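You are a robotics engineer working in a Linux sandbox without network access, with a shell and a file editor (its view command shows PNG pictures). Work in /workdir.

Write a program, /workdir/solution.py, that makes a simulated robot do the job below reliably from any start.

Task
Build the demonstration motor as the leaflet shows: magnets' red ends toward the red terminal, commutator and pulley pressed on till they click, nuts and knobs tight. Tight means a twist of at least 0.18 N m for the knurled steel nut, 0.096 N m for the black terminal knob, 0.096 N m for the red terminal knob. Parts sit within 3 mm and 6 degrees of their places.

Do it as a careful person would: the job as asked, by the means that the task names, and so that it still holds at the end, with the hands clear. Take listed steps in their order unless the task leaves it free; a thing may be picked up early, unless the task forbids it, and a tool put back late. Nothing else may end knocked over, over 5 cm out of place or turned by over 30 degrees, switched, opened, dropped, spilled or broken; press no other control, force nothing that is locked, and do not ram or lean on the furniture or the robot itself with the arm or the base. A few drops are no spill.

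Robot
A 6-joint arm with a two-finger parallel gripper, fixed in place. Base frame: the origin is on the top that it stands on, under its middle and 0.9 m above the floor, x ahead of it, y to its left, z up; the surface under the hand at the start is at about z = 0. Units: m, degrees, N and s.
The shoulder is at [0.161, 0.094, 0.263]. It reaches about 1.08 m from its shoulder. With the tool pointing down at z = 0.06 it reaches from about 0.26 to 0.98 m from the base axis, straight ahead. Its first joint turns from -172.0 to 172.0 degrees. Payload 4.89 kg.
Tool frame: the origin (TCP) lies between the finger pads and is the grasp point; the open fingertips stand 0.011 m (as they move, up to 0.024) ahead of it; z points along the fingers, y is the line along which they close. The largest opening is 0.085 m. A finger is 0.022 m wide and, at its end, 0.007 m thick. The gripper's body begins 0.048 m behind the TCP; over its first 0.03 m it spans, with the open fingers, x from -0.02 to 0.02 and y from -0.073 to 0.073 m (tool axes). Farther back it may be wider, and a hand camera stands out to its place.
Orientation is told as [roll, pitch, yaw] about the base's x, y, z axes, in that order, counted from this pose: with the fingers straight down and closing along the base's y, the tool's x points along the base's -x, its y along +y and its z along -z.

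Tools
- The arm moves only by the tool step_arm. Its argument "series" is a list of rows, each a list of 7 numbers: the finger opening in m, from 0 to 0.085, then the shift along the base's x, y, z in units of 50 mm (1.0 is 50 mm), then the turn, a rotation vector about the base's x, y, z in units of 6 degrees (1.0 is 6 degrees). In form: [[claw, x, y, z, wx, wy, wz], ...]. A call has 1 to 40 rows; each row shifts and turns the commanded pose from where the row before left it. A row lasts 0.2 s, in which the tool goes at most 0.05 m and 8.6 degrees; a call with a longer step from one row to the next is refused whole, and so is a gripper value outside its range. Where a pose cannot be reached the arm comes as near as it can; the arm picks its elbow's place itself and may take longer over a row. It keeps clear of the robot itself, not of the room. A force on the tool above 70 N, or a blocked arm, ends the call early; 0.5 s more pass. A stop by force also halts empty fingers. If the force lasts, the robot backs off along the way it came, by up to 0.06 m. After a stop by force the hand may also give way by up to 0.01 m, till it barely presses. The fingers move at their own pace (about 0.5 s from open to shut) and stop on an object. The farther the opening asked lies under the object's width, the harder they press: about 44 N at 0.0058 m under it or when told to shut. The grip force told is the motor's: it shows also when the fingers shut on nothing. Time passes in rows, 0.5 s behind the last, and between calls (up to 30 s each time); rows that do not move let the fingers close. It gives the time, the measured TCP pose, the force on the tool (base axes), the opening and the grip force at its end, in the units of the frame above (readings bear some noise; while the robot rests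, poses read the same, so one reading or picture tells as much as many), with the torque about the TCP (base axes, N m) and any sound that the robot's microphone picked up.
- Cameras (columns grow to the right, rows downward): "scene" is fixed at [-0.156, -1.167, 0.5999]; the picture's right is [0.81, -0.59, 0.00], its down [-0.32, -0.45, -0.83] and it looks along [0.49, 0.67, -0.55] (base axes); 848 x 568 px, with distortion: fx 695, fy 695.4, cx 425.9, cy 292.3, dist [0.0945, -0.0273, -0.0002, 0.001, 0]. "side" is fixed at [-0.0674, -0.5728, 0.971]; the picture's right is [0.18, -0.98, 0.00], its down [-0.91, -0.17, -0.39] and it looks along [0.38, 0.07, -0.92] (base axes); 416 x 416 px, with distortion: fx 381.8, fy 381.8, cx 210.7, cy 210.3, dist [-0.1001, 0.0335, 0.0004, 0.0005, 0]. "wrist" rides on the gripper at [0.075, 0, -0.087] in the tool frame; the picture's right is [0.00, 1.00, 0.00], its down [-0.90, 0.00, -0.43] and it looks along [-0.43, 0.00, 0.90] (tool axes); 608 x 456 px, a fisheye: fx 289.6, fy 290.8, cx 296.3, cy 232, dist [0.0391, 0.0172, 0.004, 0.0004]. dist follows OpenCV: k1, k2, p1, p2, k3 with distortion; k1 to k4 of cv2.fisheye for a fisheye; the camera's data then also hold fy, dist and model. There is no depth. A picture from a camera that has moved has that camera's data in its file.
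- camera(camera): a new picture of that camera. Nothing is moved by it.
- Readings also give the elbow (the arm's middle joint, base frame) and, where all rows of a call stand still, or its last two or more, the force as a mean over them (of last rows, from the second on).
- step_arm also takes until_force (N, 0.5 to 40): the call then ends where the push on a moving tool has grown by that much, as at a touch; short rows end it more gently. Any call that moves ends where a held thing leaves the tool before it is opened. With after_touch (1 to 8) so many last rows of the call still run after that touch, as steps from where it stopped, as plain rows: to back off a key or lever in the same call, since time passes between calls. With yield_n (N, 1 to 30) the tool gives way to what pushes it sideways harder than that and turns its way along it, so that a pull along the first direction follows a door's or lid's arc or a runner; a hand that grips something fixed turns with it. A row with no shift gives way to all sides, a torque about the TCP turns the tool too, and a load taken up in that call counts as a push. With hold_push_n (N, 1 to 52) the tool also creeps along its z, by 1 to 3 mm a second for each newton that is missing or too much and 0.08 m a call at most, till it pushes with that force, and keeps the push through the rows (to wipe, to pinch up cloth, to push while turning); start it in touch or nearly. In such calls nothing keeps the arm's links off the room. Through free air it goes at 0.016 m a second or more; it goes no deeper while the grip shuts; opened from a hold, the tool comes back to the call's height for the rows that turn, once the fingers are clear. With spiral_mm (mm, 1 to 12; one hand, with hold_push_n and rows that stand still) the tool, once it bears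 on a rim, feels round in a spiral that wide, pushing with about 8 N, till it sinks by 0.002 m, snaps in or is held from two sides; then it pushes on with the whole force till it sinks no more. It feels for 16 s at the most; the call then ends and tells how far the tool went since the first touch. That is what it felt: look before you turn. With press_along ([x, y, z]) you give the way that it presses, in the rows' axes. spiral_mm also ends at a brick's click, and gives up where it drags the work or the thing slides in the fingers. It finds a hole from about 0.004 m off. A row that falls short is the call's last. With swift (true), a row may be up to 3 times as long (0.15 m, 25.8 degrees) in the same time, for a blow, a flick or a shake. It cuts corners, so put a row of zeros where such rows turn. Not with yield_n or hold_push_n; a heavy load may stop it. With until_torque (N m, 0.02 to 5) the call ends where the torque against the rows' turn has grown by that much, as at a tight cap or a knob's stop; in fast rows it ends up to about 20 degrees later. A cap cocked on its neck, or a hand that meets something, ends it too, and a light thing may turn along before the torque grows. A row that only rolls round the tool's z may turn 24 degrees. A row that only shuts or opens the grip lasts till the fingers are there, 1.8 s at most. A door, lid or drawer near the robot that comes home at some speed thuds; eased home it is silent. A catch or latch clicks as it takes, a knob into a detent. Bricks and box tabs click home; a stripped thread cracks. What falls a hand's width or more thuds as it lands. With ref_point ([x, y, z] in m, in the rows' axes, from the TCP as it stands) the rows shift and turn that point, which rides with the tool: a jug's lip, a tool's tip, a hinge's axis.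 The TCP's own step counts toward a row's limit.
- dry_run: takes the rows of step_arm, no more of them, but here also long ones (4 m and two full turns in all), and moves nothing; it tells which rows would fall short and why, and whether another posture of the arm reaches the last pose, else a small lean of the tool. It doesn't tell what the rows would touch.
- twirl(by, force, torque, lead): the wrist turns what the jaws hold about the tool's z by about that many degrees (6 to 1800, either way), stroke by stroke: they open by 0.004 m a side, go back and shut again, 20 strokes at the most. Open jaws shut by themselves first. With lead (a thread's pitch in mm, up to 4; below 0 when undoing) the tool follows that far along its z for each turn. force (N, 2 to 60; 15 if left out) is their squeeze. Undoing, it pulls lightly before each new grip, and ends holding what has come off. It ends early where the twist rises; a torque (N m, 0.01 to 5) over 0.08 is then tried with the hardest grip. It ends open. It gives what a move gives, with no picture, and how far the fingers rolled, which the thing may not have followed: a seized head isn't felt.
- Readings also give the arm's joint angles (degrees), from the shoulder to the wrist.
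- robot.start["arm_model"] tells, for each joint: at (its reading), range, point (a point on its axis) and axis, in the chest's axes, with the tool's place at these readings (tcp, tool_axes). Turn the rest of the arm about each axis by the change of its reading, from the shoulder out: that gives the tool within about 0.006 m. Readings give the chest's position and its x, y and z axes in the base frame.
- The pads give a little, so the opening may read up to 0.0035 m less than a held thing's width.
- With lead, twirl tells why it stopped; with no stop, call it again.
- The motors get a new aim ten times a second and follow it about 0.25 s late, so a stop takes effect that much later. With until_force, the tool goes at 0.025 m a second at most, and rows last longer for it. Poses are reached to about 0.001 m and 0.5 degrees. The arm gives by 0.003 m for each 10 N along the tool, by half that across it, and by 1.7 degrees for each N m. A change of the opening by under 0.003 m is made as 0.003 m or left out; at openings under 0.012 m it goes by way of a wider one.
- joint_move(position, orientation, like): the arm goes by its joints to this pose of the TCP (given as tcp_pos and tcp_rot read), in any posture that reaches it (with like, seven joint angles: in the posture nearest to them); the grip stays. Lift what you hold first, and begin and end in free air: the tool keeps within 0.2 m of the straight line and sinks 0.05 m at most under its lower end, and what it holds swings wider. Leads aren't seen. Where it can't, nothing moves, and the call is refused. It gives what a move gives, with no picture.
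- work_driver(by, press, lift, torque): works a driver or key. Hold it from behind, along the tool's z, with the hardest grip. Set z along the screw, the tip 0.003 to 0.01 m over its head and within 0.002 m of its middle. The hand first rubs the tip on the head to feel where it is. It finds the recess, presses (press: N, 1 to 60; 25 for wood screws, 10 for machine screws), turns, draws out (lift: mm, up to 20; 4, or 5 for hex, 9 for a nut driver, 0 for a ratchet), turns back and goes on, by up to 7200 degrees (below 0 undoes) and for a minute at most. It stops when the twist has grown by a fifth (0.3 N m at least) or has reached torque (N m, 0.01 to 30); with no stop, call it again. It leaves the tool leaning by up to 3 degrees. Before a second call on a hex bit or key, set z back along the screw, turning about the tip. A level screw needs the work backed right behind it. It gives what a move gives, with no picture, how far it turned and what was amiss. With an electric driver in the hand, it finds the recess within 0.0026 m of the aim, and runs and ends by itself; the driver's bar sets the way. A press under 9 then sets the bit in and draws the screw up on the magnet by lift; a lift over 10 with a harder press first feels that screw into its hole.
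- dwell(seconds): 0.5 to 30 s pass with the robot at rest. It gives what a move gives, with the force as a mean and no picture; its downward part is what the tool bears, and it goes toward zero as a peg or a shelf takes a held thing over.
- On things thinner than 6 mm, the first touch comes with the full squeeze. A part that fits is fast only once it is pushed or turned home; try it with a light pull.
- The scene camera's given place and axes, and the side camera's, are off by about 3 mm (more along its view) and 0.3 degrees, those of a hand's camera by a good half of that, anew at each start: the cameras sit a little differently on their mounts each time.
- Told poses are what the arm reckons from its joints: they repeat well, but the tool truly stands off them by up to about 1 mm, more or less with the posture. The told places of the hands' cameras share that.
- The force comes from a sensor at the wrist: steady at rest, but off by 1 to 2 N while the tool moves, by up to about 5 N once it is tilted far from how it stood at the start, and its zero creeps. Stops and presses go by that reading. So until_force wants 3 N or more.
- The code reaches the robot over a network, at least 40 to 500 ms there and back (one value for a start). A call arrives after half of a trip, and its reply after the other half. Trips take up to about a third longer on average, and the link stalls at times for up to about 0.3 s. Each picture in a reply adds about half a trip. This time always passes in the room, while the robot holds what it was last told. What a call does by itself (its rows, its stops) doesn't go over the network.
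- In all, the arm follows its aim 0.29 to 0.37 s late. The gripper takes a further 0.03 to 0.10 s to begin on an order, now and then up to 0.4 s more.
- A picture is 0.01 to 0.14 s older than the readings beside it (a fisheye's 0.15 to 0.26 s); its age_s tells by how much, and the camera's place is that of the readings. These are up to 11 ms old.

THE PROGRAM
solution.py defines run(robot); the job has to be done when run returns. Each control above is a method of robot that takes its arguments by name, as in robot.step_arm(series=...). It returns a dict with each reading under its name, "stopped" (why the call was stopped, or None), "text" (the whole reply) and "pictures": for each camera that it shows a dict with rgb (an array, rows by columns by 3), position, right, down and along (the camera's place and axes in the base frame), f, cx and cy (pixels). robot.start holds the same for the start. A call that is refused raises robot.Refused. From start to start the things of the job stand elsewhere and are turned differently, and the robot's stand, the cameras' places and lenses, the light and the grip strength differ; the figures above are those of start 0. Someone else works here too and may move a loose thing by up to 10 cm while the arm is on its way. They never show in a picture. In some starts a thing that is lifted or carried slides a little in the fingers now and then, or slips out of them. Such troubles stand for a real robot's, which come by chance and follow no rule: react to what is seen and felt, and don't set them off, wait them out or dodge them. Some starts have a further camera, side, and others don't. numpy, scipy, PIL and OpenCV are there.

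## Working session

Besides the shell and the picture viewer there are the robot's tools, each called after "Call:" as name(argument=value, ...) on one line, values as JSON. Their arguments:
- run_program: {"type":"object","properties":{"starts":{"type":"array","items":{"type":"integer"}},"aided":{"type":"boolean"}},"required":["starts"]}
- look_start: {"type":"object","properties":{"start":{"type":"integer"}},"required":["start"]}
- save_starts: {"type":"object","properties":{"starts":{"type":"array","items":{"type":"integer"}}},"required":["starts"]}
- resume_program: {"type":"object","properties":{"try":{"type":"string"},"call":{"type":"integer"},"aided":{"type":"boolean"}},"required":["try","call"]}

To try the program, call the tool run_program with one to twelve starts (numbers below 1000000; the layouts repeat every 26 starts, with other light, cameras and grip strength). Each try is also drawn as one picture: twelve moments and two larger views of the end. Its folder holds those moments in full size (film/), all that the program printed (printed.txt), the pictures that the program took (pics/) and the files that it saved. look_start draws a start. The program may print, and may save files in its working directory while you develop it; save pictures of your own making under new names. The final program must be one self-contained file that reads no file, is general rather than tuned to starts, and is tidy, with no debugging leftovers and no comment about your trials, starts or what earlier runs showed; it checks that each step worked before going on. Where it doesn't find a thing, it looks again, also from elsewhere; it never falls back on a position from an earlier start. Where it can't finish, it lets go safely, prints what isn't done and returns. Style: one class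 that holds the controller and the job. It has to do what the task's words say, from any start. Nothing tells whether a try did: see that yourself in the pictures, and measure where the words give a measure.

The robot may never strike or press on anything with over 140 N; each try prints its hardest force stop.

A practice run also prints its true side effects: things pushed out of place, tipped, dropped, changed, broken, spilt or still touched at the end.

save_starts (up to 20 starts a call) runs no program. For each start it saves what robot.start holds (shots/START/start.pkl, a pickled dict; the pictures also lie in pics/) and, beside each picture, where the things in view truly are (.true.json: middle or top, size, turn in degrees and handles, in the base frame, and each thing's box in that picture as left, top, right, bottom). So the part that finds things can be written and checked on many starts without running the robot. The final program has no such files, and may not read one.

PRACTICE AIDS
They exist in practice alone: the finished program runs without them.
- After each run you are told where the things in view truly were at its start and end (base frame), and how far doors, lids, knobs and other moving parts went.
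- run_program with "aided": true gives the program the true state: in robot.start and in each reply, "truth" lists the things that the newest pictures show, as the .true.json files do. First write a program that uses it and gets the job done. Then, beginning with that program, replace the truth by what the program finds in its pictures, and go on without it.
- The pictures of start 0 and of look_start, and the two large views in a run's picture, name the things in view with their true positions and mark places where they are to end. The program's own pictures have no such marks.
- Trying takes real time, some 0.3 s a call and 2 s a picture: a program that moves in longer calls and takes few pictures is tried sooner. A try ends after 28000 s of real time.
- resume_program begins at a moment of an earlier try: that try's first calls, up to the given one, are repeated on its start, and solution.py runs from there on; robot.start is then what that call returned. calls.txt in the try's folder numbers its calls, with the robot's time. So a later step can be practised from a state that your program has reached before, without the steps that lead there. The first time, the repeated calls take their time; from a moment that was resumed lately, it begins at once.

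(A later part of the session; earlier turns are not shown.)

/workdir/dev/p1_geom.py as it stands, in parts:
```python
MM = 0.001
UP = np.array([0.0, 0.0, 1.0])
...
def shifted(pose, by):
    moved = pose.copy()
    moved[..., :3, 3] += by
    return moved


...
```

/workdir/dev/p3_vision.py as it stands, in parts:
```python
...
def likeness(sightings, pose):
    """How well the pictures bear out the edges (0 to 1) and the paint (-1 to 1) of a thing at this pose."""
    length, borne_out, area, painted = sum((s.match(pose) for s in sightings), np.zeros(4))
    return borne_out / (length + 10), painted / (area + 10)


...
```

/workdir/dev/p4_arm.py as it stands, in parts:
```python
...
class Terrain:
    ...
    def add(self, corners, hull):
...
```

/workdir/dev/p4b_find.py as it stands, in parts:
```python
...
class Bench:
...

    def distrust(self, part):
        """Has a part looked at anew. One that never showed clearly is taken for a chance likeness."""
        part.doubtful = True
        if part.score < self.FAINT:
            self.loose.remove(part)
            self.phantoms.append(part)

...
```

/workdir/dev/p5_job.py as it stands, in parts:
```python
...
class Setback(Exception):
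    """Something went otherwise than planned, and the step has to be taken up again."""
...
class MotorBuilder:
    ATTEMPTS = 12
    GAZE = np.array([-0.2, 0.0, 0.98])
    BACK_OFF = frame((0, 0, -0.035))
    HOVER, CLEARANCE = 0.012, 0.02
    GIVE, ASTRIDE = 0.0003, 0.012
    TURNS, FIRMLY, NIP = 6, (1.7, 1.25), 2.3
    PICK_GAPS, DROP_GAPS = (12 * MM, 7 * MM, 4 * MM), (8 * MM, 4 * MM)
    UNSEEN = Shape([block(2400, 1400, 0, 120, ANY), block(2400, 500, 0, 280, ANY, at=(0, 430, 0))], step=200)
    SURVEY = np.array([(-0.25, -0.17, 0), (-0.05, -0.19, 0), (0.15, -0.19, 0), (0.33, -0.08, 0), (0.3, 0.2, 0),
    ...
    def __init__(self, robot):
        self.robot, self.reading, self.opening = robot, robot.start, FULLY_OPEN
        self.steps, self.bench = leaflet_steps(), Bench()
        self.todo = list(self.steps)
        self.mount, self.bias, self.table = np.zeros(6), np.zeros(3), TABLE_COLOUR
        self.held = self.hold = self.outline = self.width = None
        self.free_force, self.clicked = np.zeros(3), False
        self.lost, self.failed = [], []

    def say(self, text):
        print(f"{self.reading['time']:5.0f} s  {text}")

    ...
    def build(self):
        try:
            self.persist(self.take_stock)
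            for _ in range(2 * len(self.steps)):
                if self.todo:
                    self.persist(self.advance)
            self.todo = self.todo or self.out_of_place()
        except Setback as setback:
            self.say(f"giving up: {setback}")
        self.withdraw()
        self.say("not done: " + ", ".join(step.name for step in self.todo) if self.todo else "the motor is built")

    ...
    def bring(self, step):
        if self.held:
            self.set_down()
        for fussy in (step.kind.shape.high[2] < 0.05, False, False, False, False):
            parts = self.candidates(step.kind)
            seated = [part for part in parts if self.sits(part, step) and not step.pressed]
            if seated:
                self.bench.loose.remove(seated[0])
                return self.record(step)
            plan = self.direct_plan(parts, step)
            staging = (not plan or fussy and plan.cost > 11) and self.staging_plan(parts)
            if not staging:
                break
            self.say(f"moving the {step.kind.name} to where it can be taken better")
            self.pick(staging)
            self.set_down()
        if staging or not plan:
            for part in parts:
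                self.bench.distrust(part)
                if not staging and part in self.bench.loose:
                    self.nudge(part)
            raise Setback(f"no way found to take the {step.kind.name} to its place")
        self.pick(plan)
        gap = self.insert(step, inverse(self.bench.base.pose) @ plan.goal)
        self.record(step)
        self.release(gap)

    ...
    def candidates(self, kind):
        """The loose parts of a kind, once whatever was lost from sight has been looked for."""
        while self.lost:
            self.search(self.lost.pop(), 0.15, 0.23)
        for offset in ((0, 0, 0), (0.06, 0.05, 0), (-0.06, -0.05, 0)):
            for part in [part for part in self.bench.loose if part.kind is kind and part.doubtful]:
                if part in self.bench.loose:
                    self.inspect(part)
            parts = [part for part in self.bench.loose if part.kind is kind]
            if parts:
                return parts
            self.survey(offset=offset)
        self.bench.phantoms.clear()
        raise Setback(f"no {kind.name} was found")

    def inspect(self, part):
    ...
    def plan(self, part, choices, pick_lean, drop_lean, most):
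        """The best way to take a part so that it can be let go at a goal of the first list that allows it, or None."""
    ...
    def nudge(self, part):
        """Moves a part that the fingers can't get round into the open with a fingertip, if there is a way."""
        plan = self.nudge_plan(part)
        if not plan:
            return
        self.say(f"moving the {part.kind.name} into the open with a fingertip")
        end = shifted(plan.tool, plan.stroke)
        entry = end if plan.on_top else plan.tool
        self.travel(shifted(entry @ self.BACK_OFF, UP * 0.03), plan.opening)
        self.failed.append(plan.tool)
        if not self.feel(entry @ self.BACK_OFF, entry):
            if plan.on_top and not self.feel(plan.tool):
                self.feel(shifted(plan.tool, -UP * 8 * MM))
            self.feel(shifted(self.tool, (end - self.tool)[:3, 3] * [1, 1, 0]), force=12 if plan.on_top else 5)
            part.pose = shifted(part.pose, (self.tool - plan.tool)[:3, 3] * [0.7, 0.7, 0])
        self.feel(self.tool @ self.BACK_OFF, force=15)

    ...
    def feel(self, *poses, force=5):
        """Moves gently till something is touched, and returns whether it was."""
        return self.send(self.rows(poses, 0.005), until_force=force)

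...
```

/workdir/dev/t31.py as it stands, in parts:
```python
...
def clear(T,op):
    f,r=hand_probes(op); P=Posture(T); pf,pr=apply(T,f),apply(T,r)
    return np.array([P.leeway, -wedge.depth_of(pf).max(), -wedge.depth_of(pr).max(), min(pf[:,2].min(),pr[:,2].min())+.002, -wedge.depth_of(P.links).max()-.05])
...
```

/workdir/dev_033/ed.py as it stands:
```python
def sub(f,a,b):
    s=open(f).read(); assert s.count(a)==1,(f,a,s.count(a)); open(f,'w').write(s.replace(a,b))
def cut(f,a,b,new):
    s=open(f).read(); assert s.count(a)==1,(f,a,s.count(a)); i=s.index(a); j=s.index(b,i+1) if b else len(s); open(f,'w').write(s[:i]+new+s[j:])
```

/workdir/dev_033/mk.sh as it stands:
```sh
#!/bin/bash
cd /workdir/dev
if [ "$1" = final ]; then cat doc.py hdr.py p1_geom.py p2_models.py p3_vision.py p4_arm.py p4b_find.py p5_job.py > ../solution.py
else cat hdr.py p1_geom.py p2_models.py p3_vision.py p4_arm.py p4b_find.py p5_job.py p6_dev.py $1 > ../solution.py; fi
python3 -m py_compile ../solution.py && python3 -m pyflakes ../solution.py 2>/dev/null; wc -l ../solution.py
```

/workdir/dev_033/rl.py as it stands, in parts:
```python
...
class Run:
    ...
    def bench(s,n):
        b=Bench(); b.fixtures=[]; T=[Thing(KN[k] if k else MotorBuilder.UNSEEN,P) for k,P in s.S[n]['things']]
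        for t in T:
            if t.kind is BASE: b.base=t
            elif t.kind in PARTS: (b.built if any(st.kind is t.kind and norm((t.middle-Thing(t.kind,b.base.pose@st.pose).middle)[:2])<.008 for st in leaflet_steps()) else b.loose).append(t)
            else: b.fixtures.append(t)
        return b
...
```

Call:
run_program(starts=[15,41,18,23])

```text
start 15: the program ran to its end; ended at 601 s after 233 calls; force stops 0; side effects: none; picture: runs/036_start15/film.png
truly, at the start (base frame, m): bearing cup middle [0.43, -0.305, 0.01], turned 172.0 degrees; wound rotor middle [0.443, -0.219, 0.068], turned -96.0 degrees; pole shoe middle [0.536, -0.356, 0.023], turned -133.0 degrees; bar magnet middle [0.458, -0.098, 0.017], turned 40.0 degrees; brush holder middle [0.833, -0.421, 0.043], turned 136.0 degrees; bridge pillar middle [0.86, -0.374, 0.048], turned -44.0 degrees; pole shoe middle [0.356, -0.215, 0.027], turned -41.0 degrees; bar magnet middle [0.604, -0.475, 0.008], turned -112.0 degrees; brush holder middle [0.795, -0.46, 0.043], turned 136.0 degrees; bridge pillar middle [0.907, -0.42, 0.048], turned -44.0 degrees; bearing bridge middle [0.83, -0.505, 0.022], turned -44.0 degrees; flanged bush middle [1.038, -0.303, 0.009], turned 20.0 degrees; copper commutator middle [0.716, -0.175, 0.008], turned 60.0 degrees; knurled steel nut middle [0.685, -0.568, 0.012], turned -46.0 degrees; black terminal knob middle [0.756, -0.278, 0.009], turned 103.0 degrees; knurled steel nut middle [0.879, -0.596, 0.007], turned 1.0 degrees
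truly, at the end (base frame, m): bearing cup middle [0.43, -0.305, 0.01], turned 172.0 degrees; wound rotor middle [0.443, -0.219, 0.068], turned -96.0 degrees; pole shoe middle [0.536, -0.356, 0.023], turned -133.0 degrees; bar magnet middle [0.458, -0.098, 0.017], turned 40.0 degrees; brush holder middle [0.602, -0.316, 0.054], turned -175.0 degrees; bridge pillar middle [0.678, -0.276, 0.059], turned -48.0 degrees; pole shoe middle [0.356, -0.215, 0.027], turned -41.0 degrees; bar magnet middle [0.604, -0.475, 0.008], turned -112.0 degrees; brush holder middle [0.681, -0.31, 0.054], turned 5.0 degrees; bridge pillar middle [0.605, -0.35, 0.059], turned -57.0 degrees; bearing bridge middle [0.83, -0.506, 0.022], turned -44.0 degrees; flanged bush middle [0.464, -0.491, 0.01], turned -121.0 degrees; copper commutator middle [0.716, -0.175, 0.008], turned 60.0 degrees; knurled steel nut middle [0.685, -0.568, 0.012], turned -46.0 degrees; black terminal knob middle [0.756, -0.278, 0.009], turned 103.0 degrees; knurled steel nut middle [0.879, -0.596, 0.007], turned 1.0 degrees
335 no way
380 no way
438 no way
482 no way
518 no way
557 no way
598 FETCHED

start 41: the program ran to its end; ended at 441 s after 182 calls; force stops 0; side effects: none; picture: runs/036_start41/film.png
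truly, at the start (base frame, m): bearing cup middle [0.43, -0.305, 0.01], turned 172.0 degrees; wound rotor middle [0.443, -0.219, 0.068], turned -96.0 degrees; pole shoe middle [0.536, -0.356, 0.023], turned -133.0 degrees; bar magnet middle [0.458, -0.098, 0.017], turned 40.0 degrees; brush holder middle [0.833, -0.421, 0.043], turned 136.0 degrees; bridge pillar middle [0.86, -0.374, 0.048], turned -44.0 degrees; pole shoe middle [0.356, -0.215, 0.027], turned -41.0 degrees; bar magnet middle [0.604, -0.475, 0.008], turned -112.0 degrees; brush holder middle [0.795, -0.46, 0.043], turned 136.0 degrees; bridge pillar middle [0.907, -0.42, 0.048], turned -44.0 degrees; bearing bridge middle [0.83, -0.505, 0.022], turned -44.0 degrees; flanged bush middle [1.038, -0.303, 0.009], turned 20.0 degrees; copper commutator middle [0.716, -0.175, 0.008], turned 60.0 degrees; knurled steel nut middle [0.685, -0.568, 0.012], turned -46.0 degrees; black terminal knob middle [0.756, -0.278, 0.009], turned 103.0 degrees; knurled steel nut middle [0.879, -0.596, 0.007], turned 1.0 degrees
truly, at the end (base frame, m): bearing cup middle [0.43, -0.305, 0.01], turned 172.0 degrees; wound rotor middle [0.443, -0.219, 0.068], turned -96.0 degrees; pole shoe middle [0.536, -0.356, 0.023], turned -133.0 degrees; bar magnet middle [0.458, -0.098, 0.017], turned 40.0 degrees; brush holder middle [0.603, -0.316, 0.054], turned -175.0 degrees; bridge pillar middle [0.678, -0.277, 0.059], turned -45.0 degrees; pole shoe middle [0.356, -0.215, 0.027], turned -41.0 degrees; bar magnet middle [0.604, -0.475, 0.008], turned -112.0 degrees; brush holder middle [0.68, -0.31, 0.054], turned 5.0 degrees; bridge pillar middle [0.605, -0.35, 0.059], turned -53.0 degrees; bearing bridge middle [0.83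, -0.506, 0.022], turned -44.0 degrees; flanged bush middle [0.464, -0.518, 0.009], turned -40.0 degrees; copper commutator middle [0.716, -0.175, 0.008], turned 60.0 degrees; knurled steel nut middle [0.685, -0.568, 0.012], turned -46.0 degrees; black terminal knob middle [0.756, -0.278, 0.009], turned 103.0 degrees; knurled steel nut middle [0.879, -0.596, 0.007], turned 1.0 degrees
357 no way
437 FETCHED

start 18: the program ran to its end; ended at 1359 s after 574 calls; force stops 0; side effects: none; picture: runs/036_start18/film.png
truly, at the start (base frame, m): bearing cup middle [0.078, -0.716, 0.01], turned -167.0 degrees; wound rotor middle [0.511, -0.37, 0.059], turned 101.0 degrees; pole shoe middle [0.294, -0.453, 0.032], turned 135.0 degrees; bar magnet middle [0.23, -0.38, 0.017], turned -100.0 degrees; brush holder middle [0.329, -0.818, 0.043], turned 90.0 degrees; bridge pillar middle [0.382, -0.804, 0.048], turned -90.0 degrees; pole shoe middle [0.192, -0.319, 0.023], turned -81.0 degrees; bar magnet middle [0.08, -0.654, 0.008], turned 30.0 degrees; brush holder middle [0.275, -0.818, 0.043], turned 90.0 degrees; bridge pillar middle [0.382, -0.87, 0.048], turned -90.0 degrees; bearing bridge middle [0.267, -0.875, 0.022], turned -90.0 degrees; flanged bush middle [0.173, -0.838, 0.018], turned 145.0 degrees; copper commutator middle [0.023, -0.56, 0.008], turned -36.0 degrees; knurled steel nut middle [-0.01, -0.835, 0.007], turned -164.0 degrees; black terminal knob middle [0.079, -0.471, 0.009], turned -18.0 degrees; knurled steel nut middle [0.361, -0.945, 0.007], turned 93.0 degrees
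truly, at the end (base frame, m): bearing cup middle [0.231, -0.625, 0.03], turned -108.0 degrees; wound rotor middle [0.231, -0.625, 0.083], turned 80.0 degrees; pole shoe middle [0.232, -0.595, 0.043], turned 90.0 degrees; bar magnet middle [0.231, -0.699, 0.046], turned -90.0 degrees; brush holder middle [0.202, -0.599, 0.054], turned 140.0 degrees; bridge pillar middle [0.283, -0.625, 0.059], turned -136.0 degrees; pole shoe middle [0.232, -0.655, 0.043], turned -90.0 degrees; bar magnet middle [0.232, -0.55, 0.046], turned -90.0 degrees; brush holder middle [0.261, -0.65, 0.054], turned -40.0 degrees; bridge pillar middle [0.18, -0.624, 0.059], turned -149.0 degrees; bearing bridge middle [0.231, -0.625, 0.101], turned -90.0 degrees; flanged bush middle [0.231, -0.625, 0.107], turned 146.0 degrees; copper commutator middle [0.231, -0.625, 0.08], turned -28.0 degrees; knurled steel nut middle [0.284, -0.625, 0.112], turned -171.0 degrees; black terminal knob middle [0.184, -0.528, 0.037], turned -5.0 degrees; knurled steel nut middle [0.18, -0.624, 0.112], turned 52.0 degrees
1358 the motor is built

start 23: the program ran to its end; ended at 1557 s after 612 calls; force stops 0; side effects: none; picture: runs/036_start23/film.png
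truly, at the start (base frame, m): bearing cup middle [0.381, -0.354, 0.019], turned 165.0 degrees; wound rotor middle [0.204, -0.449, 0.068], turned 176.0 degrees; pole shoe middle [0.373, -0.559, 0.023], turned 157.0 degrees; bar magnet middle [0.28, -0.375, 0.017], turned 0.0 degrees; brush holder middle [0.329, -0.818, 0.043], turned 90.0 degrees; bridge pillar middle [0.382, -0.804, 0.048], turned -90.0 degrees; pole shoe middle [0.312, -0.318, 0.008], turned -4.0 degrees; bar magnet middle [0.361, -0.688, 0.008], turned 0.0 degrees; brush holder middle [0.275, -0.818, 0.043], turned 90.0 degrees; bridge pillar middle [0.382, -0.87, 0.048], turned -90.0 degrees; bearing bridge middle [0.267, -0.875, 0.022], turned -90.0 degrees; flanged bush middle [0.103, -0.635, 0.009], turned 66.0 degrees; copper commutator middle [0.059, -0.449, 0.008], turned 110.0 degrees; knurled steel nut middle [0.068, -0.872, 0.007], turned -69.0 degrees; black terminal knob middle [0.063, -0.61, 0.009], turned 6.0 degrees; knurled steel nut middle [0.392, -0.735, 0.007], turned 73.0 degrees
truly, at the end (base frame, m): bearing cup middle [0.232, -0.624, 0.03], turned -153.0 degrees; wound rotor middle [0.232, -0.625, 0.083], turned 172.0 degrees; pole shoe middle [0.231, -0.654, 0.043], turned -89.0 degrees; bar magnet middle [0.232, -0.549, 0.046], turned -90.0 degrees; brush holder middle [0.202, -0.599, 0.054], turned 140.0 degrees; bridge pillar middle [0.284, -0.625, 0.059], turned -135.0 degrees; pole shoe middle [0.232, -0.594, 0.043], turned 90.0 degrees; bar magnet middle [0.232, -0.699, 0.046], turned -90.0 degrees; brush holder middle [0.261, -0.649, 0.054], turned -39.0 degrees; bridge pillar middle [0.18, -0.624, 0.059], turned -142.0 degrees; bearing bridge middle [0.231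, -0.624, 0.101], turned -90.0 degrees; flanged bush middle [0.232, -0.625, 0.107], turned 16.0 degrees; copper commutator middle [0.232, -0.625, 0.08], turned -13.0 degrees; knurled steel nut middle [0.18, -0.624, 0.112], turned -103.0 degrees; black terminal knob middle [0.184, -0.528, 0.037], turned 18.0 degrees; knurled steel nut middle [0.284, -0.625, 0.112], turned 28.0 degrees
368 the commutator slipped out of the fingers
1557 the motor is built
```

```bash
cd /workdir/dev; for s in 15 41; do sed -n '/second pillar: done/,$p' ../runs/036_start$s/log.txt | grep -v "look_at/\|find_parts\| base " | cut -c1-190; echo; done
```

```text
== t234 [446 s real, cpu 68] second pillar: done
   review ['knurled nut 0.38']
     guess flanged bush [-272.  224.   30.] tilt 180 score 0.39
     guess flanged bush [-272.  224.   29.] tilt 180 score 0.39
     guess flanged bush [273. 288.   8.] tilt 0 score 0.76
   plan flanged bush [272.8 287.6   8.3] tilt 0 None cpu 0.6
   plan flanged bush [272.8 287.6   8.3] tilt 0 None cpu 0.1
== t305 [540 s real, cpu 85] moving the flanged bush into the open with a fingertip
  #134 t319 fetch/nudge/travel  n26 tcp [287.8 167.9  95.7] F[-1.6  4.2  0.7] Tz-0.60 w0.0 j7 -154
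  #135 t322 fetch/nudge/feel {'until_force': 5} n14 tcp [299.2 191.4  43.1] F[-2.4  4.4  0.1] Tz-0.64 w0.0 j7 -152
  #136 t327 fetch/nudge/feel {'until_force': 5} n18 tcp [278.4 273.5  43. ] F[-2.1  4.1  0.1] Tz-0.59 w0.0 j7 -146
  #137 t328 fetch/nudge/feel {'until_force': 5} n2 tcp [277.1 274.   36.8] F[-2.   3.6  2.3] Tz-0.62 w0.0 j7 -146
  #138 t333 fetch/nudge/feel {'until_force': 12} n18 tcp [299.  191.8  35.8] F[-1.4  4.9  1.3] Tz-0.64 w0.0 j7 -152
  #139 t335 fetch/nudge/feel {'until_force': 15} n7 tcp [286.7 167.6  58.7] F[-1.4  4.  -0.3] Tz-0.58 w0.0 j7 -154
== t335 [562 s real, cpu 85] no way
     guess flanged bush [277. 278.   8.] tilt 63 score 0.66
     guess flanged bush [277. 278.   8.] tilt 63 score 0.66
   plan flanged bush [277.3 278.4   7.9] tilt 63 None cpu 0.1
   plan flanged bush [277.3 278.4   7.9] tilt 63 None cpu 0.1
== t353 [588 s real, cpu 93] moving the flanged bush into the open with a fingertip
  #148 t364 fetch/nudge/travel  n11 tcp [270.8 164.4 108.5] F[-1.3  3.3 -0. ] Tz-0.35 w0.0 j7 15
  #149 t367 fetch/nudge/feel {'until_force': 5} n14 tcp [278.9 182.6  50.2] F[-1.2  2.9  0.4] Tz-0.35 w0.0 j7 16
  #150 t372 fetch/nudge/feel {'until_force': 5} n18 tcp [279.3 269.4  50.7] F[-1.8  2.8 -0.2] Tz-0.37 w0.0 j7 22
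  #151 t373 fetch/nudge/feel {'until_force': 5} n2 tcp [279.3 269.1  42.2] F[-1.1  2.8  2.3] Tz-0.36 w0.0 j7 22
  #152 t378 fetch/nudge/feel {'until_force': 12} n18 tcp [278.8 181.9  41.9] F[-1.   3.5  0.2] Tz-0.40 w0.0 j7 16
  #153 t380 fetch/nudge/feel {'until_force': 15} n7 tcp [270.3 163.3  70.2] F[-1.2  3.3  0.1] Tz-0.39 w0.0 j7 15
== t380 [610 s real, cpu 93] no way
     guess flanged bush [280. 273.   9.] tilt 90 score 0.69
   plan flanged bush [280.1 273.2   9.1] tilt 90 None cpu 0.1
   plan flanged bush [280.1 273.2   9.1] tilt 90 None cpu 0.1
== t411 [651 s real, cpu 101] moving the flanged bush into the open with a fingertip
  #170 t421 fetch/nudge/travel  n21 tcp [290.9 166.3 108. ] F[-1.2  2.4  0.2] Tz-0.26 w0.0 j7 -143
  #171 t425 fetch/nudge/feel {'until_force': 5} n15 tcp [300.  181.2  47.9] F[-1.7  2.5  0.2] Tz-0.29 w0.0 j7 -142
  #172 t430 fetch/nudge/feel {'until_force': 5} n18 tcp [278.8 263.7  48.2] F[-2.1  2.2  0.7] Tz-0.29 w0.0 j7 -136
  #173 t431 fetch/nudge/feel {'until_force': 5} n2 tcp [276.7 264.3  40.4] F[-2.1  2.4  1.8] Tz-0.28 w0.0 j7 -137
  #174 t435 fetch/nudge/feel {'until_force': 12} n18 tcp [300.2 180.6  40.1] F[-1.   3.   0.3] Tz-0.33 w0.0 j7 -143
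  #175 t438 fetch/nudge/feel {'until_force': 15} n7 tcp [289.9 164.6  69.1] F[-1.7  2.5  0.1] Tz-0.29 w0.0 j7 -144
== t438 [674 s real, cpu 101] no way
     guess flanged bush [289. 252.   9.] tilt 90 score 0.71
   plan flanged bush [289.4 251.8   8.7] tilt 90 None cpu 0.1
   plan flanged bush [289.4 251.8   8.7] tilt 90 None cpu 0.1
== t455 [699 s real, cpu 108] moving the flanged bush into the open with a fingertip
  #184 t465 fetch/nudge/travel  n15 tcp [255.  146.4 106.8] F[-1.4  3.2  0.3] Tz-0.36 w0.0 j7 71
  #185 t469 fetch/nudge/feel {'until_force': 5} n15 tcp [262.6 164.7  48.5] F[-1.5  2.7  0.8] Tz-0.35 w0.0 j7 73
  #186 t474 fetch/nudge/feel {'until_force': 5} n18 tcp [285.1 249.1  49.1] F[-1.9  2.8  0.3] Tz-0.38 w0.0 j7 78
  #187 t475 fetch/nudge/feel {'until_force': 5} n2 tcp [285.6 247.8  43.1] F[-1.6  4.   4.9] Tz-0.38 w0.0 j7 78
  #188 t480 fetch/nudge/feel {'until_force': 12} n18 tcp [263.8 164.5  40.2] F[-0.9  3.3  0.5] Tz-0.39 w0.0 j7 73
  #189 t482 fetch/nudge/feel {'until_force': 15} n7 tcp [254.9 145.5  68.1] F[-1.   3.1  0.5] Tz-0.37 w0.0 j7 71
== t482 [722 s real, cpu 108] no way
     guess flanged bush [276. 232.   9.] tilt 65 score 0.72
   plan flanged bush [275.8 232.4   8.9] tilt 65 None cpu 0.2
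   plan flanged bush [275.8 232.4   8.9] tilt 65 None cpu 0.2
== t496 [747 s real, cpu 117] moving the flanged bush into the open with a fingertip
  #198 t509 fetch/nudge/travel  n24 tcp [262.  215.8  91.4] F[-1.6  4.6  0.9] Tz-0.63 w0.0 j7 -140
  #199 t513 fetch/nudge/feel {'until_force': 5} n13 tcp [269.9 242.   38.8] F[-1.7  4.1  0.6] Tz-0.59 w0.0 j7 -138
  #200 t516 fetch/nudge/feel {'until_force': 5} n12 tcp [269.1 183.7  39.2] F[-1.3  4.8  0.5] Tz-0.64 w0.0 j7 -143
  #201 t518 fetch/nudge/feel {'until_force': 15} n8 tcp [260.9 157.2  61.2] F[-1.5  4.6  0.4] Tz-0.63 w0.0 j7 -145
== t518 [766 s real, cpu 117] no way
     guess flanged bush [281. 229.   8.] tilt 88 score 0.74
   plan flanged bush [280.8 228.8   8.3] tilt 88 None cpu 0.1
   plan flanged bush [280.8 228.8   8.3] tilt 88 None cpu 0.1
== t536 [793 s real, cpu 124] moving the flanged bush into the open with a fingertip
  #210 t548 fetch/nudge/travel  n20 tcp [271.3 225.4 104. ] F[-1.2  1.9  0.8] Tz-0.21 w0.0 j7 -86
  #211 t552 fetch/nudge/feel {'until_force': 5} n15 tcp [279.  239.4  42.9] F[-1.6  1.8  0.8] Tz-0.21 w0.0 j7 -86
  #212 t555 fetch/nudge/feel {'until_force': 5} n10 tcp [280.4 194.2  43.9] F[-0.3  2.7  2.6] Tz-0.21 w0.0 j7 -89
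  #213 t557 fetch/nudge/feel {'until_force': 15} n8 tcp [273.4 179.1  73.8] F[-1.   2.   0.1] Tz-0.23 w0.0 j7 -90
== t557 [809 s real, cpu 125] no way
     guess flanged bush [284. 193.   9.] tilt 90 score 0.71
   plan flanged bush [283.6 193.2   8.8] tilt 90 cost 12.8 w18 gap 12 lean 30/29 leeway 0.047 cpu 1.0
  #222 t578 fetch/pick/travel  n8 tcp [261.1 177.2  91.7] F[-1.9  1.5 -0.2] Tz-0.15 w30.4 j7 -20
   pic 85 fetch/pick/look
  #224 t582 fetch/pick/feel {'until_force': 6} n14 tcp [276.  187.5  32. ] F[-2.4  1.5 -0.4] Tz-0.14 w30.4 j7 -20
  #225 t584 fetch/pick/set_fingers  n2 tcp [276.4 188.2  32.3] F[-2.2  1.2  0.4] Tz-0.15 w17.6 j7 -20
  #226 t585 fetch/pick/move  n4 tcp [276.1 188.   44.1] part [279.2 201.5  21. ] F[-2.1  1.3 -1. ] Tz-0.15 w17.6 j7 -20
   pic 86 fetch/pick/look
  #228 t592 fetch/set_down/travel  n20 tcp [   2.4 -251.8   55.9] part [   8.5 -247.7   30. ] F[-0.4 -0.2  0.2] Tz-0.01 w17.6 j7 58
   pic 87 fetch/set_down/look
   follow snug 0.81 slid [-0.1  0.3  0.1] [-0.  -0.  -0.1]
  #230 t595 fetch/set_down/feel {'until_force': 4} n7 tcp [   2.6 -252.    35.3] part [   9.  -247.9    9.3] F[ 0.1 -0.8  1.7] Tz0.00 w17.6 j7 58 stopped in row 7: touch
  #231 t596 set_down/release/set_fingers  n2 tcp [   2.5 -251.9   35.3] F[-0.1 -0.5  0.8] Tz0.00 w30.1 j7 58
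  #232 t598 set_down/release/move  n3 tcp [   3.2 -251.3   70.3] F[-0.3 -0.4 -0.2] Tz-0.02 w30.1 j7 58
== t598 [867 s real, cpu 130] FETCHED
  #233 t601 withdraw/stand_clear/travel  n13 tcp [   5.8 -252.2  266.3] F[-0.8 -0.2  0.2] Tz-0.01 w30.1 j7 -2

== t229 [414 s real, cpu 62] second pillar: done
   review ['knurled nut 0.39']
     guess flanged bush [273. 288.   8.] tilt 0 score 0.65
     guess flanged bush [273. 287.   9.] tilt 61 score 0.53
     guess flanged bush [273. 288.   8.] tilt 0 score 0.56
     guess flanged bush [273. 288.   8.] tilt 0 score 0.55
     guess flanged bush [273. 288.   8.] tilt 0 score 0.55
   plan flanged bush [273.  287.9   8.3] tilt 0 None cpu 0.6
   plan flanged bush [273.  287.9   8.3] tilt 0 None cpu 0.1
== t325 [541 s real, cpu 85] moving the flanged bush into the open with a fingertip
  #139 t340 fetch/nudge/travel  n29 tcp [285.2 176.8 103.2] F[-0.1 -0.8 -2.2] Tz-0.03 w0.0 j7 -153
  #140 t344 fetch/nudge/feel {'until_force': 5} n15 tcp [293.9 196.3  44.4] F[-0.3 -0.8 -1.8] Tz-0.02 w0.0 j7 -152
  #141 t348 fetch/nudge/feel {'until_force': 5} n18 tcp [273.1 279.4  46.1] F[ 0.  -0.9 -1.8] Tz-0.03 w0.0 j7 -146
  #142 t350 fetch/nudge/feel {'until_force': 5} n2 tcp [272.  279.6  39.3] F[-0.4 -1.   0.8] Tz-0.02 w0.0 j7 -146
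  #143 t354 fetch/nudge/feel {'until_force': 12} n18 tcp [293.7 196.1  38.6] F[-0.5 -0.5  0.1] Tz-0.02 w0.0 j7 -152
  #144 t357 fetch/nudge/feel {'until_force': 15} n8 tcp [284.1 177.1  66. ] F[ 0.1 -1.1 -2. ] Tz-0.02 w0.0 j7 -153
== t357 [565 s real, cpu 86] no way
     guess flanged bush [295. 207.   9.] tilt 61 score 0.74
     guess flanged bush [295. 207.   8.] tilt 63 score 0.73
   plan flanged bush [294.9 207.    8.2] tilt 63 cost 10.4 w20 gap 12 lean 33/30 leeway 0.023 cpu 0.7
  #171 t418 fetch/pick/travel  n11 tcp [276.  179.2  87.9] F[ 0.2 -0.9 -1.9] Tz-0.02 w32.0 j7 -39
   pic 73 fetch/pick/look
  #173 t422 fetch/pick/feel {'until_force': 6} n14 tcp [285.6 194.4  29.2] F[-0.1 -0.2 -2. ] Tz-0.05 w32.0 j7 -38
  #174 t424 fetch/pick/set_fingers  n2 tcp [285.7 194.4  29.3] F[-0.1 -0.4 -1.7] Tz-0.04 w20.2 j7 -38
  #175 t426 fetch/pick/move  n4 tcp [285.5 194.7  41.3] part [299.  213.4  16.6] F[ 0.  -0.1 -2.4] Tz-0.08 w20.2 j7 -38
   pic 74 fetch/pick/look
  #177 t432 fetch/set_down/travel  n21 tcp [  30.3 -271.2   52.7] part [  20.1 -270.3   19.5] F[-0.1 -2.   0.1] Tz-0.12 w20.2 j7 -2
   pic 75 fetch/set_down/look
   follow snug 0.81 slid [-0.1  0.5 -0.6] [-0. -0.  0.]
  #179 t434 fetch/set_down/feel {'until_force': 4} n7 tcp [  30.6 -270.9   32.8] part [  20.7 -269.5    0.1] F[ 0.6 -2.4  1.2] Tz-0.10 w20.2 j7 -3 stopped in row 7: touch
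  #180 t436 set_down/release/set_fingers  n2 tcp [  30.5 -270.9   32.8] F[ 0.6 -2.3  0.7] Tz-0.08 w31.7 j7 -3
  #181 t437 set_down/release/move  n3 tcp [  46.8 -275.7   63. ] F[ 0.2 -2.   0.3] Tz-0.12 w31.7 j7 -2
== t437 [655 s real, cpu 93] FETCHED
  #182 t441 withdraw/stand_clear/travel  n11 tcp [  50.3 -276.3  266. ] F[ 0.1  0.1 -0.9] Tz-0.04 w31.7 j7 -4
```

```bash
cd /workdir/dev; python3 - <<'E'
from ed import *
sub('p5_job.py','self.feel(shifted(plan.tool, -UP * 8 * MM))','self.feel(shifted(plan.tool, -UP * 11 * MM))')
sub('p5_job.py','ATTEMPTS = 12','ATTEMPTS = 16')
sub('p5_job.py','''        self.lost, self.failed = [], []
''','''        self.lost, self.failed, self.scarce = [], [], set()
''')
sub('p5_job.py','''                self.bench.distrust(part)
                if not staging and part in self.bench.loose:''','''                self.bench.distrust(part, keep=step.kind in self.scarce)
                if not staging and part in self.bench.loose:''')
sub('p5_job.py','''        self.bench.phantoms.clear()
''','''        self.bench.phantoms.clear()
        self.scarce.add(kind)
''')
sub('p4b_find.py','''    def distrust(self, part):
        """Has a part looked at anew. One that never showed clearly is taken for a chance likeness."""
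        part.doubtful = True
        if part.score < self.FAINT:''','''    def distrust(self, part, keep=False):
        """Has a part looked at anew. Unless it is kept, one that never showed clearly is taken for a chance likeness."""
        part.doubtful = True
        if part.score < self.FAINT and not keep:''')
sub('p5_job.py','''            except Setback as setback:
                self.say(setback)
        raise Setback("too many setbacks")''','''            except (Setback, self.robot.Refused) as setback:
                self.say(setback)
        raise Setback("too many setbacks")''')
E
cat > doc.py <<'E'
"""Builds the demonstration motor in the order of its leaflet.

The kit's parts are known by their shapes and paints. The hand's camera finds the base, the furniture and the parts;
each part is then taken by a hold that also has room at its place, by way of the clear bench if it has to be stood up
or gripped anew. It is let down by touch and looked at once more. Commutator and pulley are pressed till they click;
nuts and knobs are turned till the wrist feels well over the twist that is needed. Whatever slips, or is not where
it was, is looked for again.
"""

E
./mk.sh
```

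```text
2261 ../solution.py
```

Call:
run_program(starts=[119,114,104,111])

```text
start 119: the program ran to its end; ended at 1929 s after 868 calls; force stops 0; side effects: none; picture: runs/037_start119/film.png
truly, at the start (base frame, m): bearing cup middle [0.43, -0.305, 0.01], turned 172.0 degrees; wound rotor middle [0.443, -0.219, 0.068], turned -96.0 degrees; pole shoe middle [0.536, -0.356, 0.023], turned -133.0 degrees; bar magnet middle [0.458, -0.098, 0.017], turned 40.0 degrees; brush holder middle [0.833, -0.421, 0.043], turned 136.0 degrees; bridge pillar middle [0.86, -0.373, 0.048], turned -44.0 degrees; pole shoe middle [0.356, -0.215, 0.027], turned -41.0 degrees; bar magnet middle [0.604, -0.475, 0.008], turned -112.0 degrees; brush holder middle [0.795, -0.46, 0.043], turned 136.0 degrees; bridge pillar middle [0.907, -0.42, 0.048], turned -44.0 degrees; bearing bridge middle [0.83, -0.505, 0.022], turned -44.0 degrees; flanged bush middle [1.038, -0.302, 0.009], turned 20.0 degrees; copper commutator middle [0.716, -0.175, 0.008], turned 60.0 degrees; knurled steel nut middle [0.685, -0.568, 0.012], turned -46.0 degrees; black terminal knob middle [0.756, -0.278, 0.009], turned 103.0 degrees; knurled steel nut middle [0.879, -0.596, 0.007], turned 1.0 degrees
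truly, at the end (base frame, m): bearing cup middle [0.641, -0.313, 0.03], turned -135.0 degrees; wound rotor middle [0.642, -0.313, 0.083], turned -95.0 degrees; pole shoe middle [0.662, -0.334, 0.043], turned -46.0 degrees; bar magnet middle [0.589, -0.26, 0.046], turned -45.0 degrees; brush holder middle [0.602, -0.316, 0.054], turned -175.0 degrees; bridge pillar middle [0.678, -0.276, 0.059], turned -84.0 degrees; pole shoe middle [0.62, -0.292, 0.043], turned 134.0 degrees; bar magnet middle [0.694, -0.366, 0.046], turned -45.0 degrees; brush holder middle [0.68, -0.31, 0.054], turned 5.0 degrees; bridge pillar middle [0.604, -0.35, 0.059], turned -30.0 degrees; bearing bridge middle [0.641, -0.313, 0.101], turned 135.0 degrees; flanged bush middle [0.642, -0.313, 0.107], turned -133.0 degrees; copper commutator middle [0.642, -0.313, 0.08], turned 76.0 degrees; knurled steel nut middle [0.604, -0.35, 0.112], turned 12.0 degrees; black terminal knob middle [0.539, -0.278, 0.037], turned -34.0 degrees; knurled steel nut middle [0.678, -0.276, 0.112], turned -52.0 degrees
629 no way found to take the flanged bush to its place
668 no way found to take the flanged bush to its place
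680 no way found to take the flanged bush to its place
787 no flanged bush was found
904 no way found to take the flanged bush to its place
961 no way found to take the flanged bush to its place
999 no way found to take the flanged bush to its place
1034 no way found to take the flanged bush to its place
1929 the motor is built

start 114: the program ran to its end; ended at 1258 s after 544 calls; force stops 0; side effects: none; picture: runs/037_start114/film.png
truly, at the start (base frame, m): bearing cup middle [0.435, -0.258, 0.01], turned 14.0 degrees; wound rotor middle [0.489, -0.013, 0.068], turned -84.0 degrees; pole shoe middle [0.482, 0.15, 0.023], turned 118.0 degrees; bar magnet middle [0.356, -0.015, 0.017], turned -107.0 degrees; brush holder middle [0.786, -0.232, 0.043], turned 135.0 degrees; bridge pillar middle [0.814, -0.184, 0.048], turned -45.0 degrees; pole shoe middle [0.627, -0.051, 0.023], turned -49.0 degrees; bar magnet middle [0.385, -0.096, 0.017], turned 114.0 degrees; brush holder middle [0.748, -0.27, 0.043], turned 135.0 degrees; bridge pillar middle [0.86, -0.231, 0.048], turned -45.0 degrees; bearing bridge middle [0.783, -0.316, 0.022], turned -45.0 degrees; flanged bush middle [0.48, -0.42, 0.009], turned -50.0 degrees; copper commutator middle [0.52, -0.285, 0.008], turned 123.0 degrees; knurled steel nut middle [0.365, -0.249, 0.007], turned -135.0 degrees; black terminal knob middle [0.612, 0.036, 0.009], turned -66.0 degrees; knurled steel nut middle [0.691, -0.065, 0.007], turned 23.0 degrees
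truly, at the end (base frame, m): bearing cup middle [0.57, -0.172, 0.03], turned 64.0 degrees; wound rotor middle [0.57, -0.172, 0.083], turned -94.0 degrees; pole shoe middle [0.548, -0.15, 0.043], turned 135.0 degrees; bar magnet middle [0.517, -0.118, 0.046], turned -45.0 degrees; brush holder middle [0.531, -0.175, 0.054], turned -175.0 degrees; bridge pillar middle [0.607, -0.135, 0.059], turned -106.0 degrees; pole shoe middle [0.591, -0.192, 0.043], turned -45.0 degrees; bar magnet middle [0.623, -0.225, 0.046], turned -45.0 degrees; brush holder middle [0.609, -0.168, 0.054], turned 5.0 degrees; bridge pillar middle [0.534, -0.208, 0.059], turned -100.0 degrees; bearing bridge middle [0.57, -0.172, 0.101], turned -45.0 degrees; flanged bush middle [0.57, -0.172, 0.107], turned -30.0 degrees; copper commutator middle [0.57, -0.172, 0.08], turned 107.0 degrees; knurled steel nut middle [0.607, -0.135, 0.112], turned -133.0 degrees; black terminal knob middle [0.468, -0.137, 0.037], turned -156.0 degrees; knurled steel nut middle [0.533, -0.208, 0.112], turned -34.0 degrees
1258 the motor is built

start 104: the program ran to its end; ended at 1462 s after 643 calls; force stops 0; side effects: none; picture: runs/037_start104/film.png
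truly, at the start (base frame, m): bearing cup middle [0.419, -0.575, 0.01], turned 103.0 degrees; wound rotor middle [0.431, -0.624, 0.059], turned 177.0 degrees; pole shoe middle [0.451, -0.469, 0.023], turned 133.0 degrees; bar magnet middle [0.438, -0.261, 0.017], turned -151.0 degrees; brush holder middle [0.379, -0.718, 0.043], turned 90.0 degrees; bridge pillar middle [0.432, -0.704, 0.048], turned -90.0 degrees; pole shoe middle [0.268, -0.273, 0.032], turned -56.0 degrees; bar magnet middle [0.344, -0.366, 0.017], turned 119.0 degrees; brush holder middle [0.325, -0.718, 0.043], turned 90.0 degrees; bridge pillar middle [0.432, -0.77, 0.048], turned -90.0 degrees; bearing bridge middle [0.317, -0.775, 0.022], turned -90.0 degrees; flanged bush middle [0.105, -0.584, 0.009], turned -44.0 degrees; copper commutator middle [0.377, -0.234, 0.008], turned -118.0 degrees; knurled steel nut middle [0.289, -0.876, 0.007], turned -49.0 degrees; black terminal knob middle [0.379, -0.624, 0.009], turned -27.0 degrees; knurled steel nut middle [0.363, -0.885, 0.007], turned -80.0 degrees
truly, at the end (base frame, m): bearing cup middle [0.282, -0.525, 0.03], turned -153.0 degrees; wound rotor middle [0.282, -0.525, 0.083], turned 170.0 degrees; pole shoe middle [0.282, -0.495, 0.043], turned 91.0 degrees; bar magnet middle [0.282, -0.599, 0.046], turned -90.0 degrees; brush holder middle [0.252, -0.499, 0.054], turned 140.0 degrees; bridge pillar middle [0.229, -0.524, 0.059], turned -137.0 degrees; pole shoe middle [0.282, -0.554, 0.043], turned -90.0 degrees; bar magnet middle [0.282, -0.45, 0.046], turned -90.0 degrees; brush holder middle [0.311, -0.55, 0.054], turned -40.0 degrees; bridge pillar middle [0.334, -0.525, 0.059], turned -137.0 degrees; bearing bridge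 middle [0.282, -0.524, 0.101], turned -90.0 degrees; flanged bush middle [0.282, -0.525, 0.107], turned -33.0 degrees; copper commutator middle [0.282, -0.525, 0.08], turned -84.0 degrees; knurled steel nut middle [0.333, -0.525, 0.112], turned -79.0 degrees; black terminal knob middle [0.234, -0.428, 0.037], turned -90.0 degrees; knurled steel nut middle [0.229, -0.524, 0.112], turned -127.0 degrees
223 as the bar magnet is held, the hand has no room at its place
263 as the bar magnet is held, the hand has no room at its place
305 as the bar magnet is held, the hand has no room at its place
834 taking the knurled nut: the fingers didn't close on it as they should
1462 the motor is built

start 111: the program ran to its end; ended at 1457 s after 638 calls; force stops 0; side effects: none; picture: runs/037_start111/film.png
truly, at the start (base frame, m): bearing cup middle [0.348, -0.591, 0.01], turned 160.0 degrees; wound rotor middle [0.289, -0.319, 0.068], turned 23.0 degrees; pole shoe middle [0.22, -0.263, 0.018], turned 89.0 degrees; bar magnet middle [0.351, -0.51, 0.008], turned -89.0 degrees; brush holder middle [0.337, -0.777, 0.043], turned 86.0 degrees; bridge pillar middle [0.39, -0.767, 0.048], turned -94.0 degrees; pole shoe middle [0.186, -0.442, 0.019], turned 91.0 degrees; bar magnet middle [-0.004, -0.514, 0.008], turned -155.0 degrees; brush holder middle [0.283, -0.774, 0.043], turned 86.0 degrees; bridge pillar middle [0.386, -0.833, 0.048], turned -94.0 degrees; bearing bridge middle [0.271, -0.83, 0.022], turned -94.0 degrees; flanged bush middle [0.048, -0.61, 0.009], turned 146.0 degrees; copper commutator middle [0.111, -0.469, 0.008], turned -38.0 degrees; knurled steel nut middle [0.04, -0.84, 0.007], turned 78.0 degrees; black terminal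 knob middle [0.099, -0.626, 0.009], turned 172.0 degrees; knurled steel nut middle [0.272, -0.923, 0.007], turned 84.0 degrees
truly, at the end (base frame, m): bearing cup middle [0.232, -0.575, 0.03], turned 178.0 degrees; wound rotor middle [0.232, -0.575, 0.083], turned 11.0 degrees; pole shoe middle [0.232, -0.545, 0.043], turned 90.0 degrees; bar magnet middle [0.232, -0.649, 0.046], turned -90.0 degrees; brush holder middle [0.202, -0.549, 0.054], turned 140.0 degrees; bridge pillar middle [0.284, -0.575, 0.059], turned -142.0 degrees; pole shoe middle [0.231, -0.604, 0.043], turned -90.0 degrees; bar magnet middle [0.232, -0.5, 0.046], turned -90.0 degrees; brush holder middle [0.261, -0.599, 0.054], turned -40.0 degrees; bridge pillar middle [0.18, -0.574, 0.059], turned -134.0 degrees; bearing bridge middle [0.232, -0.575, 0.101], turned -90.0 degrees; flanged bush middle [0.232, -0.575, 0.107], turned 162.0 degrees; copper commutator middle [0.232, -0.575, 0.08], turned -117.0 degrees; knurled steel nut middle [0.284, -0.575, 0.112], turned 57.0 degrees; black terminal knob middle [0.184, -0.478, 0.037], turned -180.0 degrees; knurled steel nut middle [0.18, -0.574, 0.112], turned 38.0 degrees
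303 taking the bar magnet: the fingers didn't close on it as they should
1457 the motor is built
```

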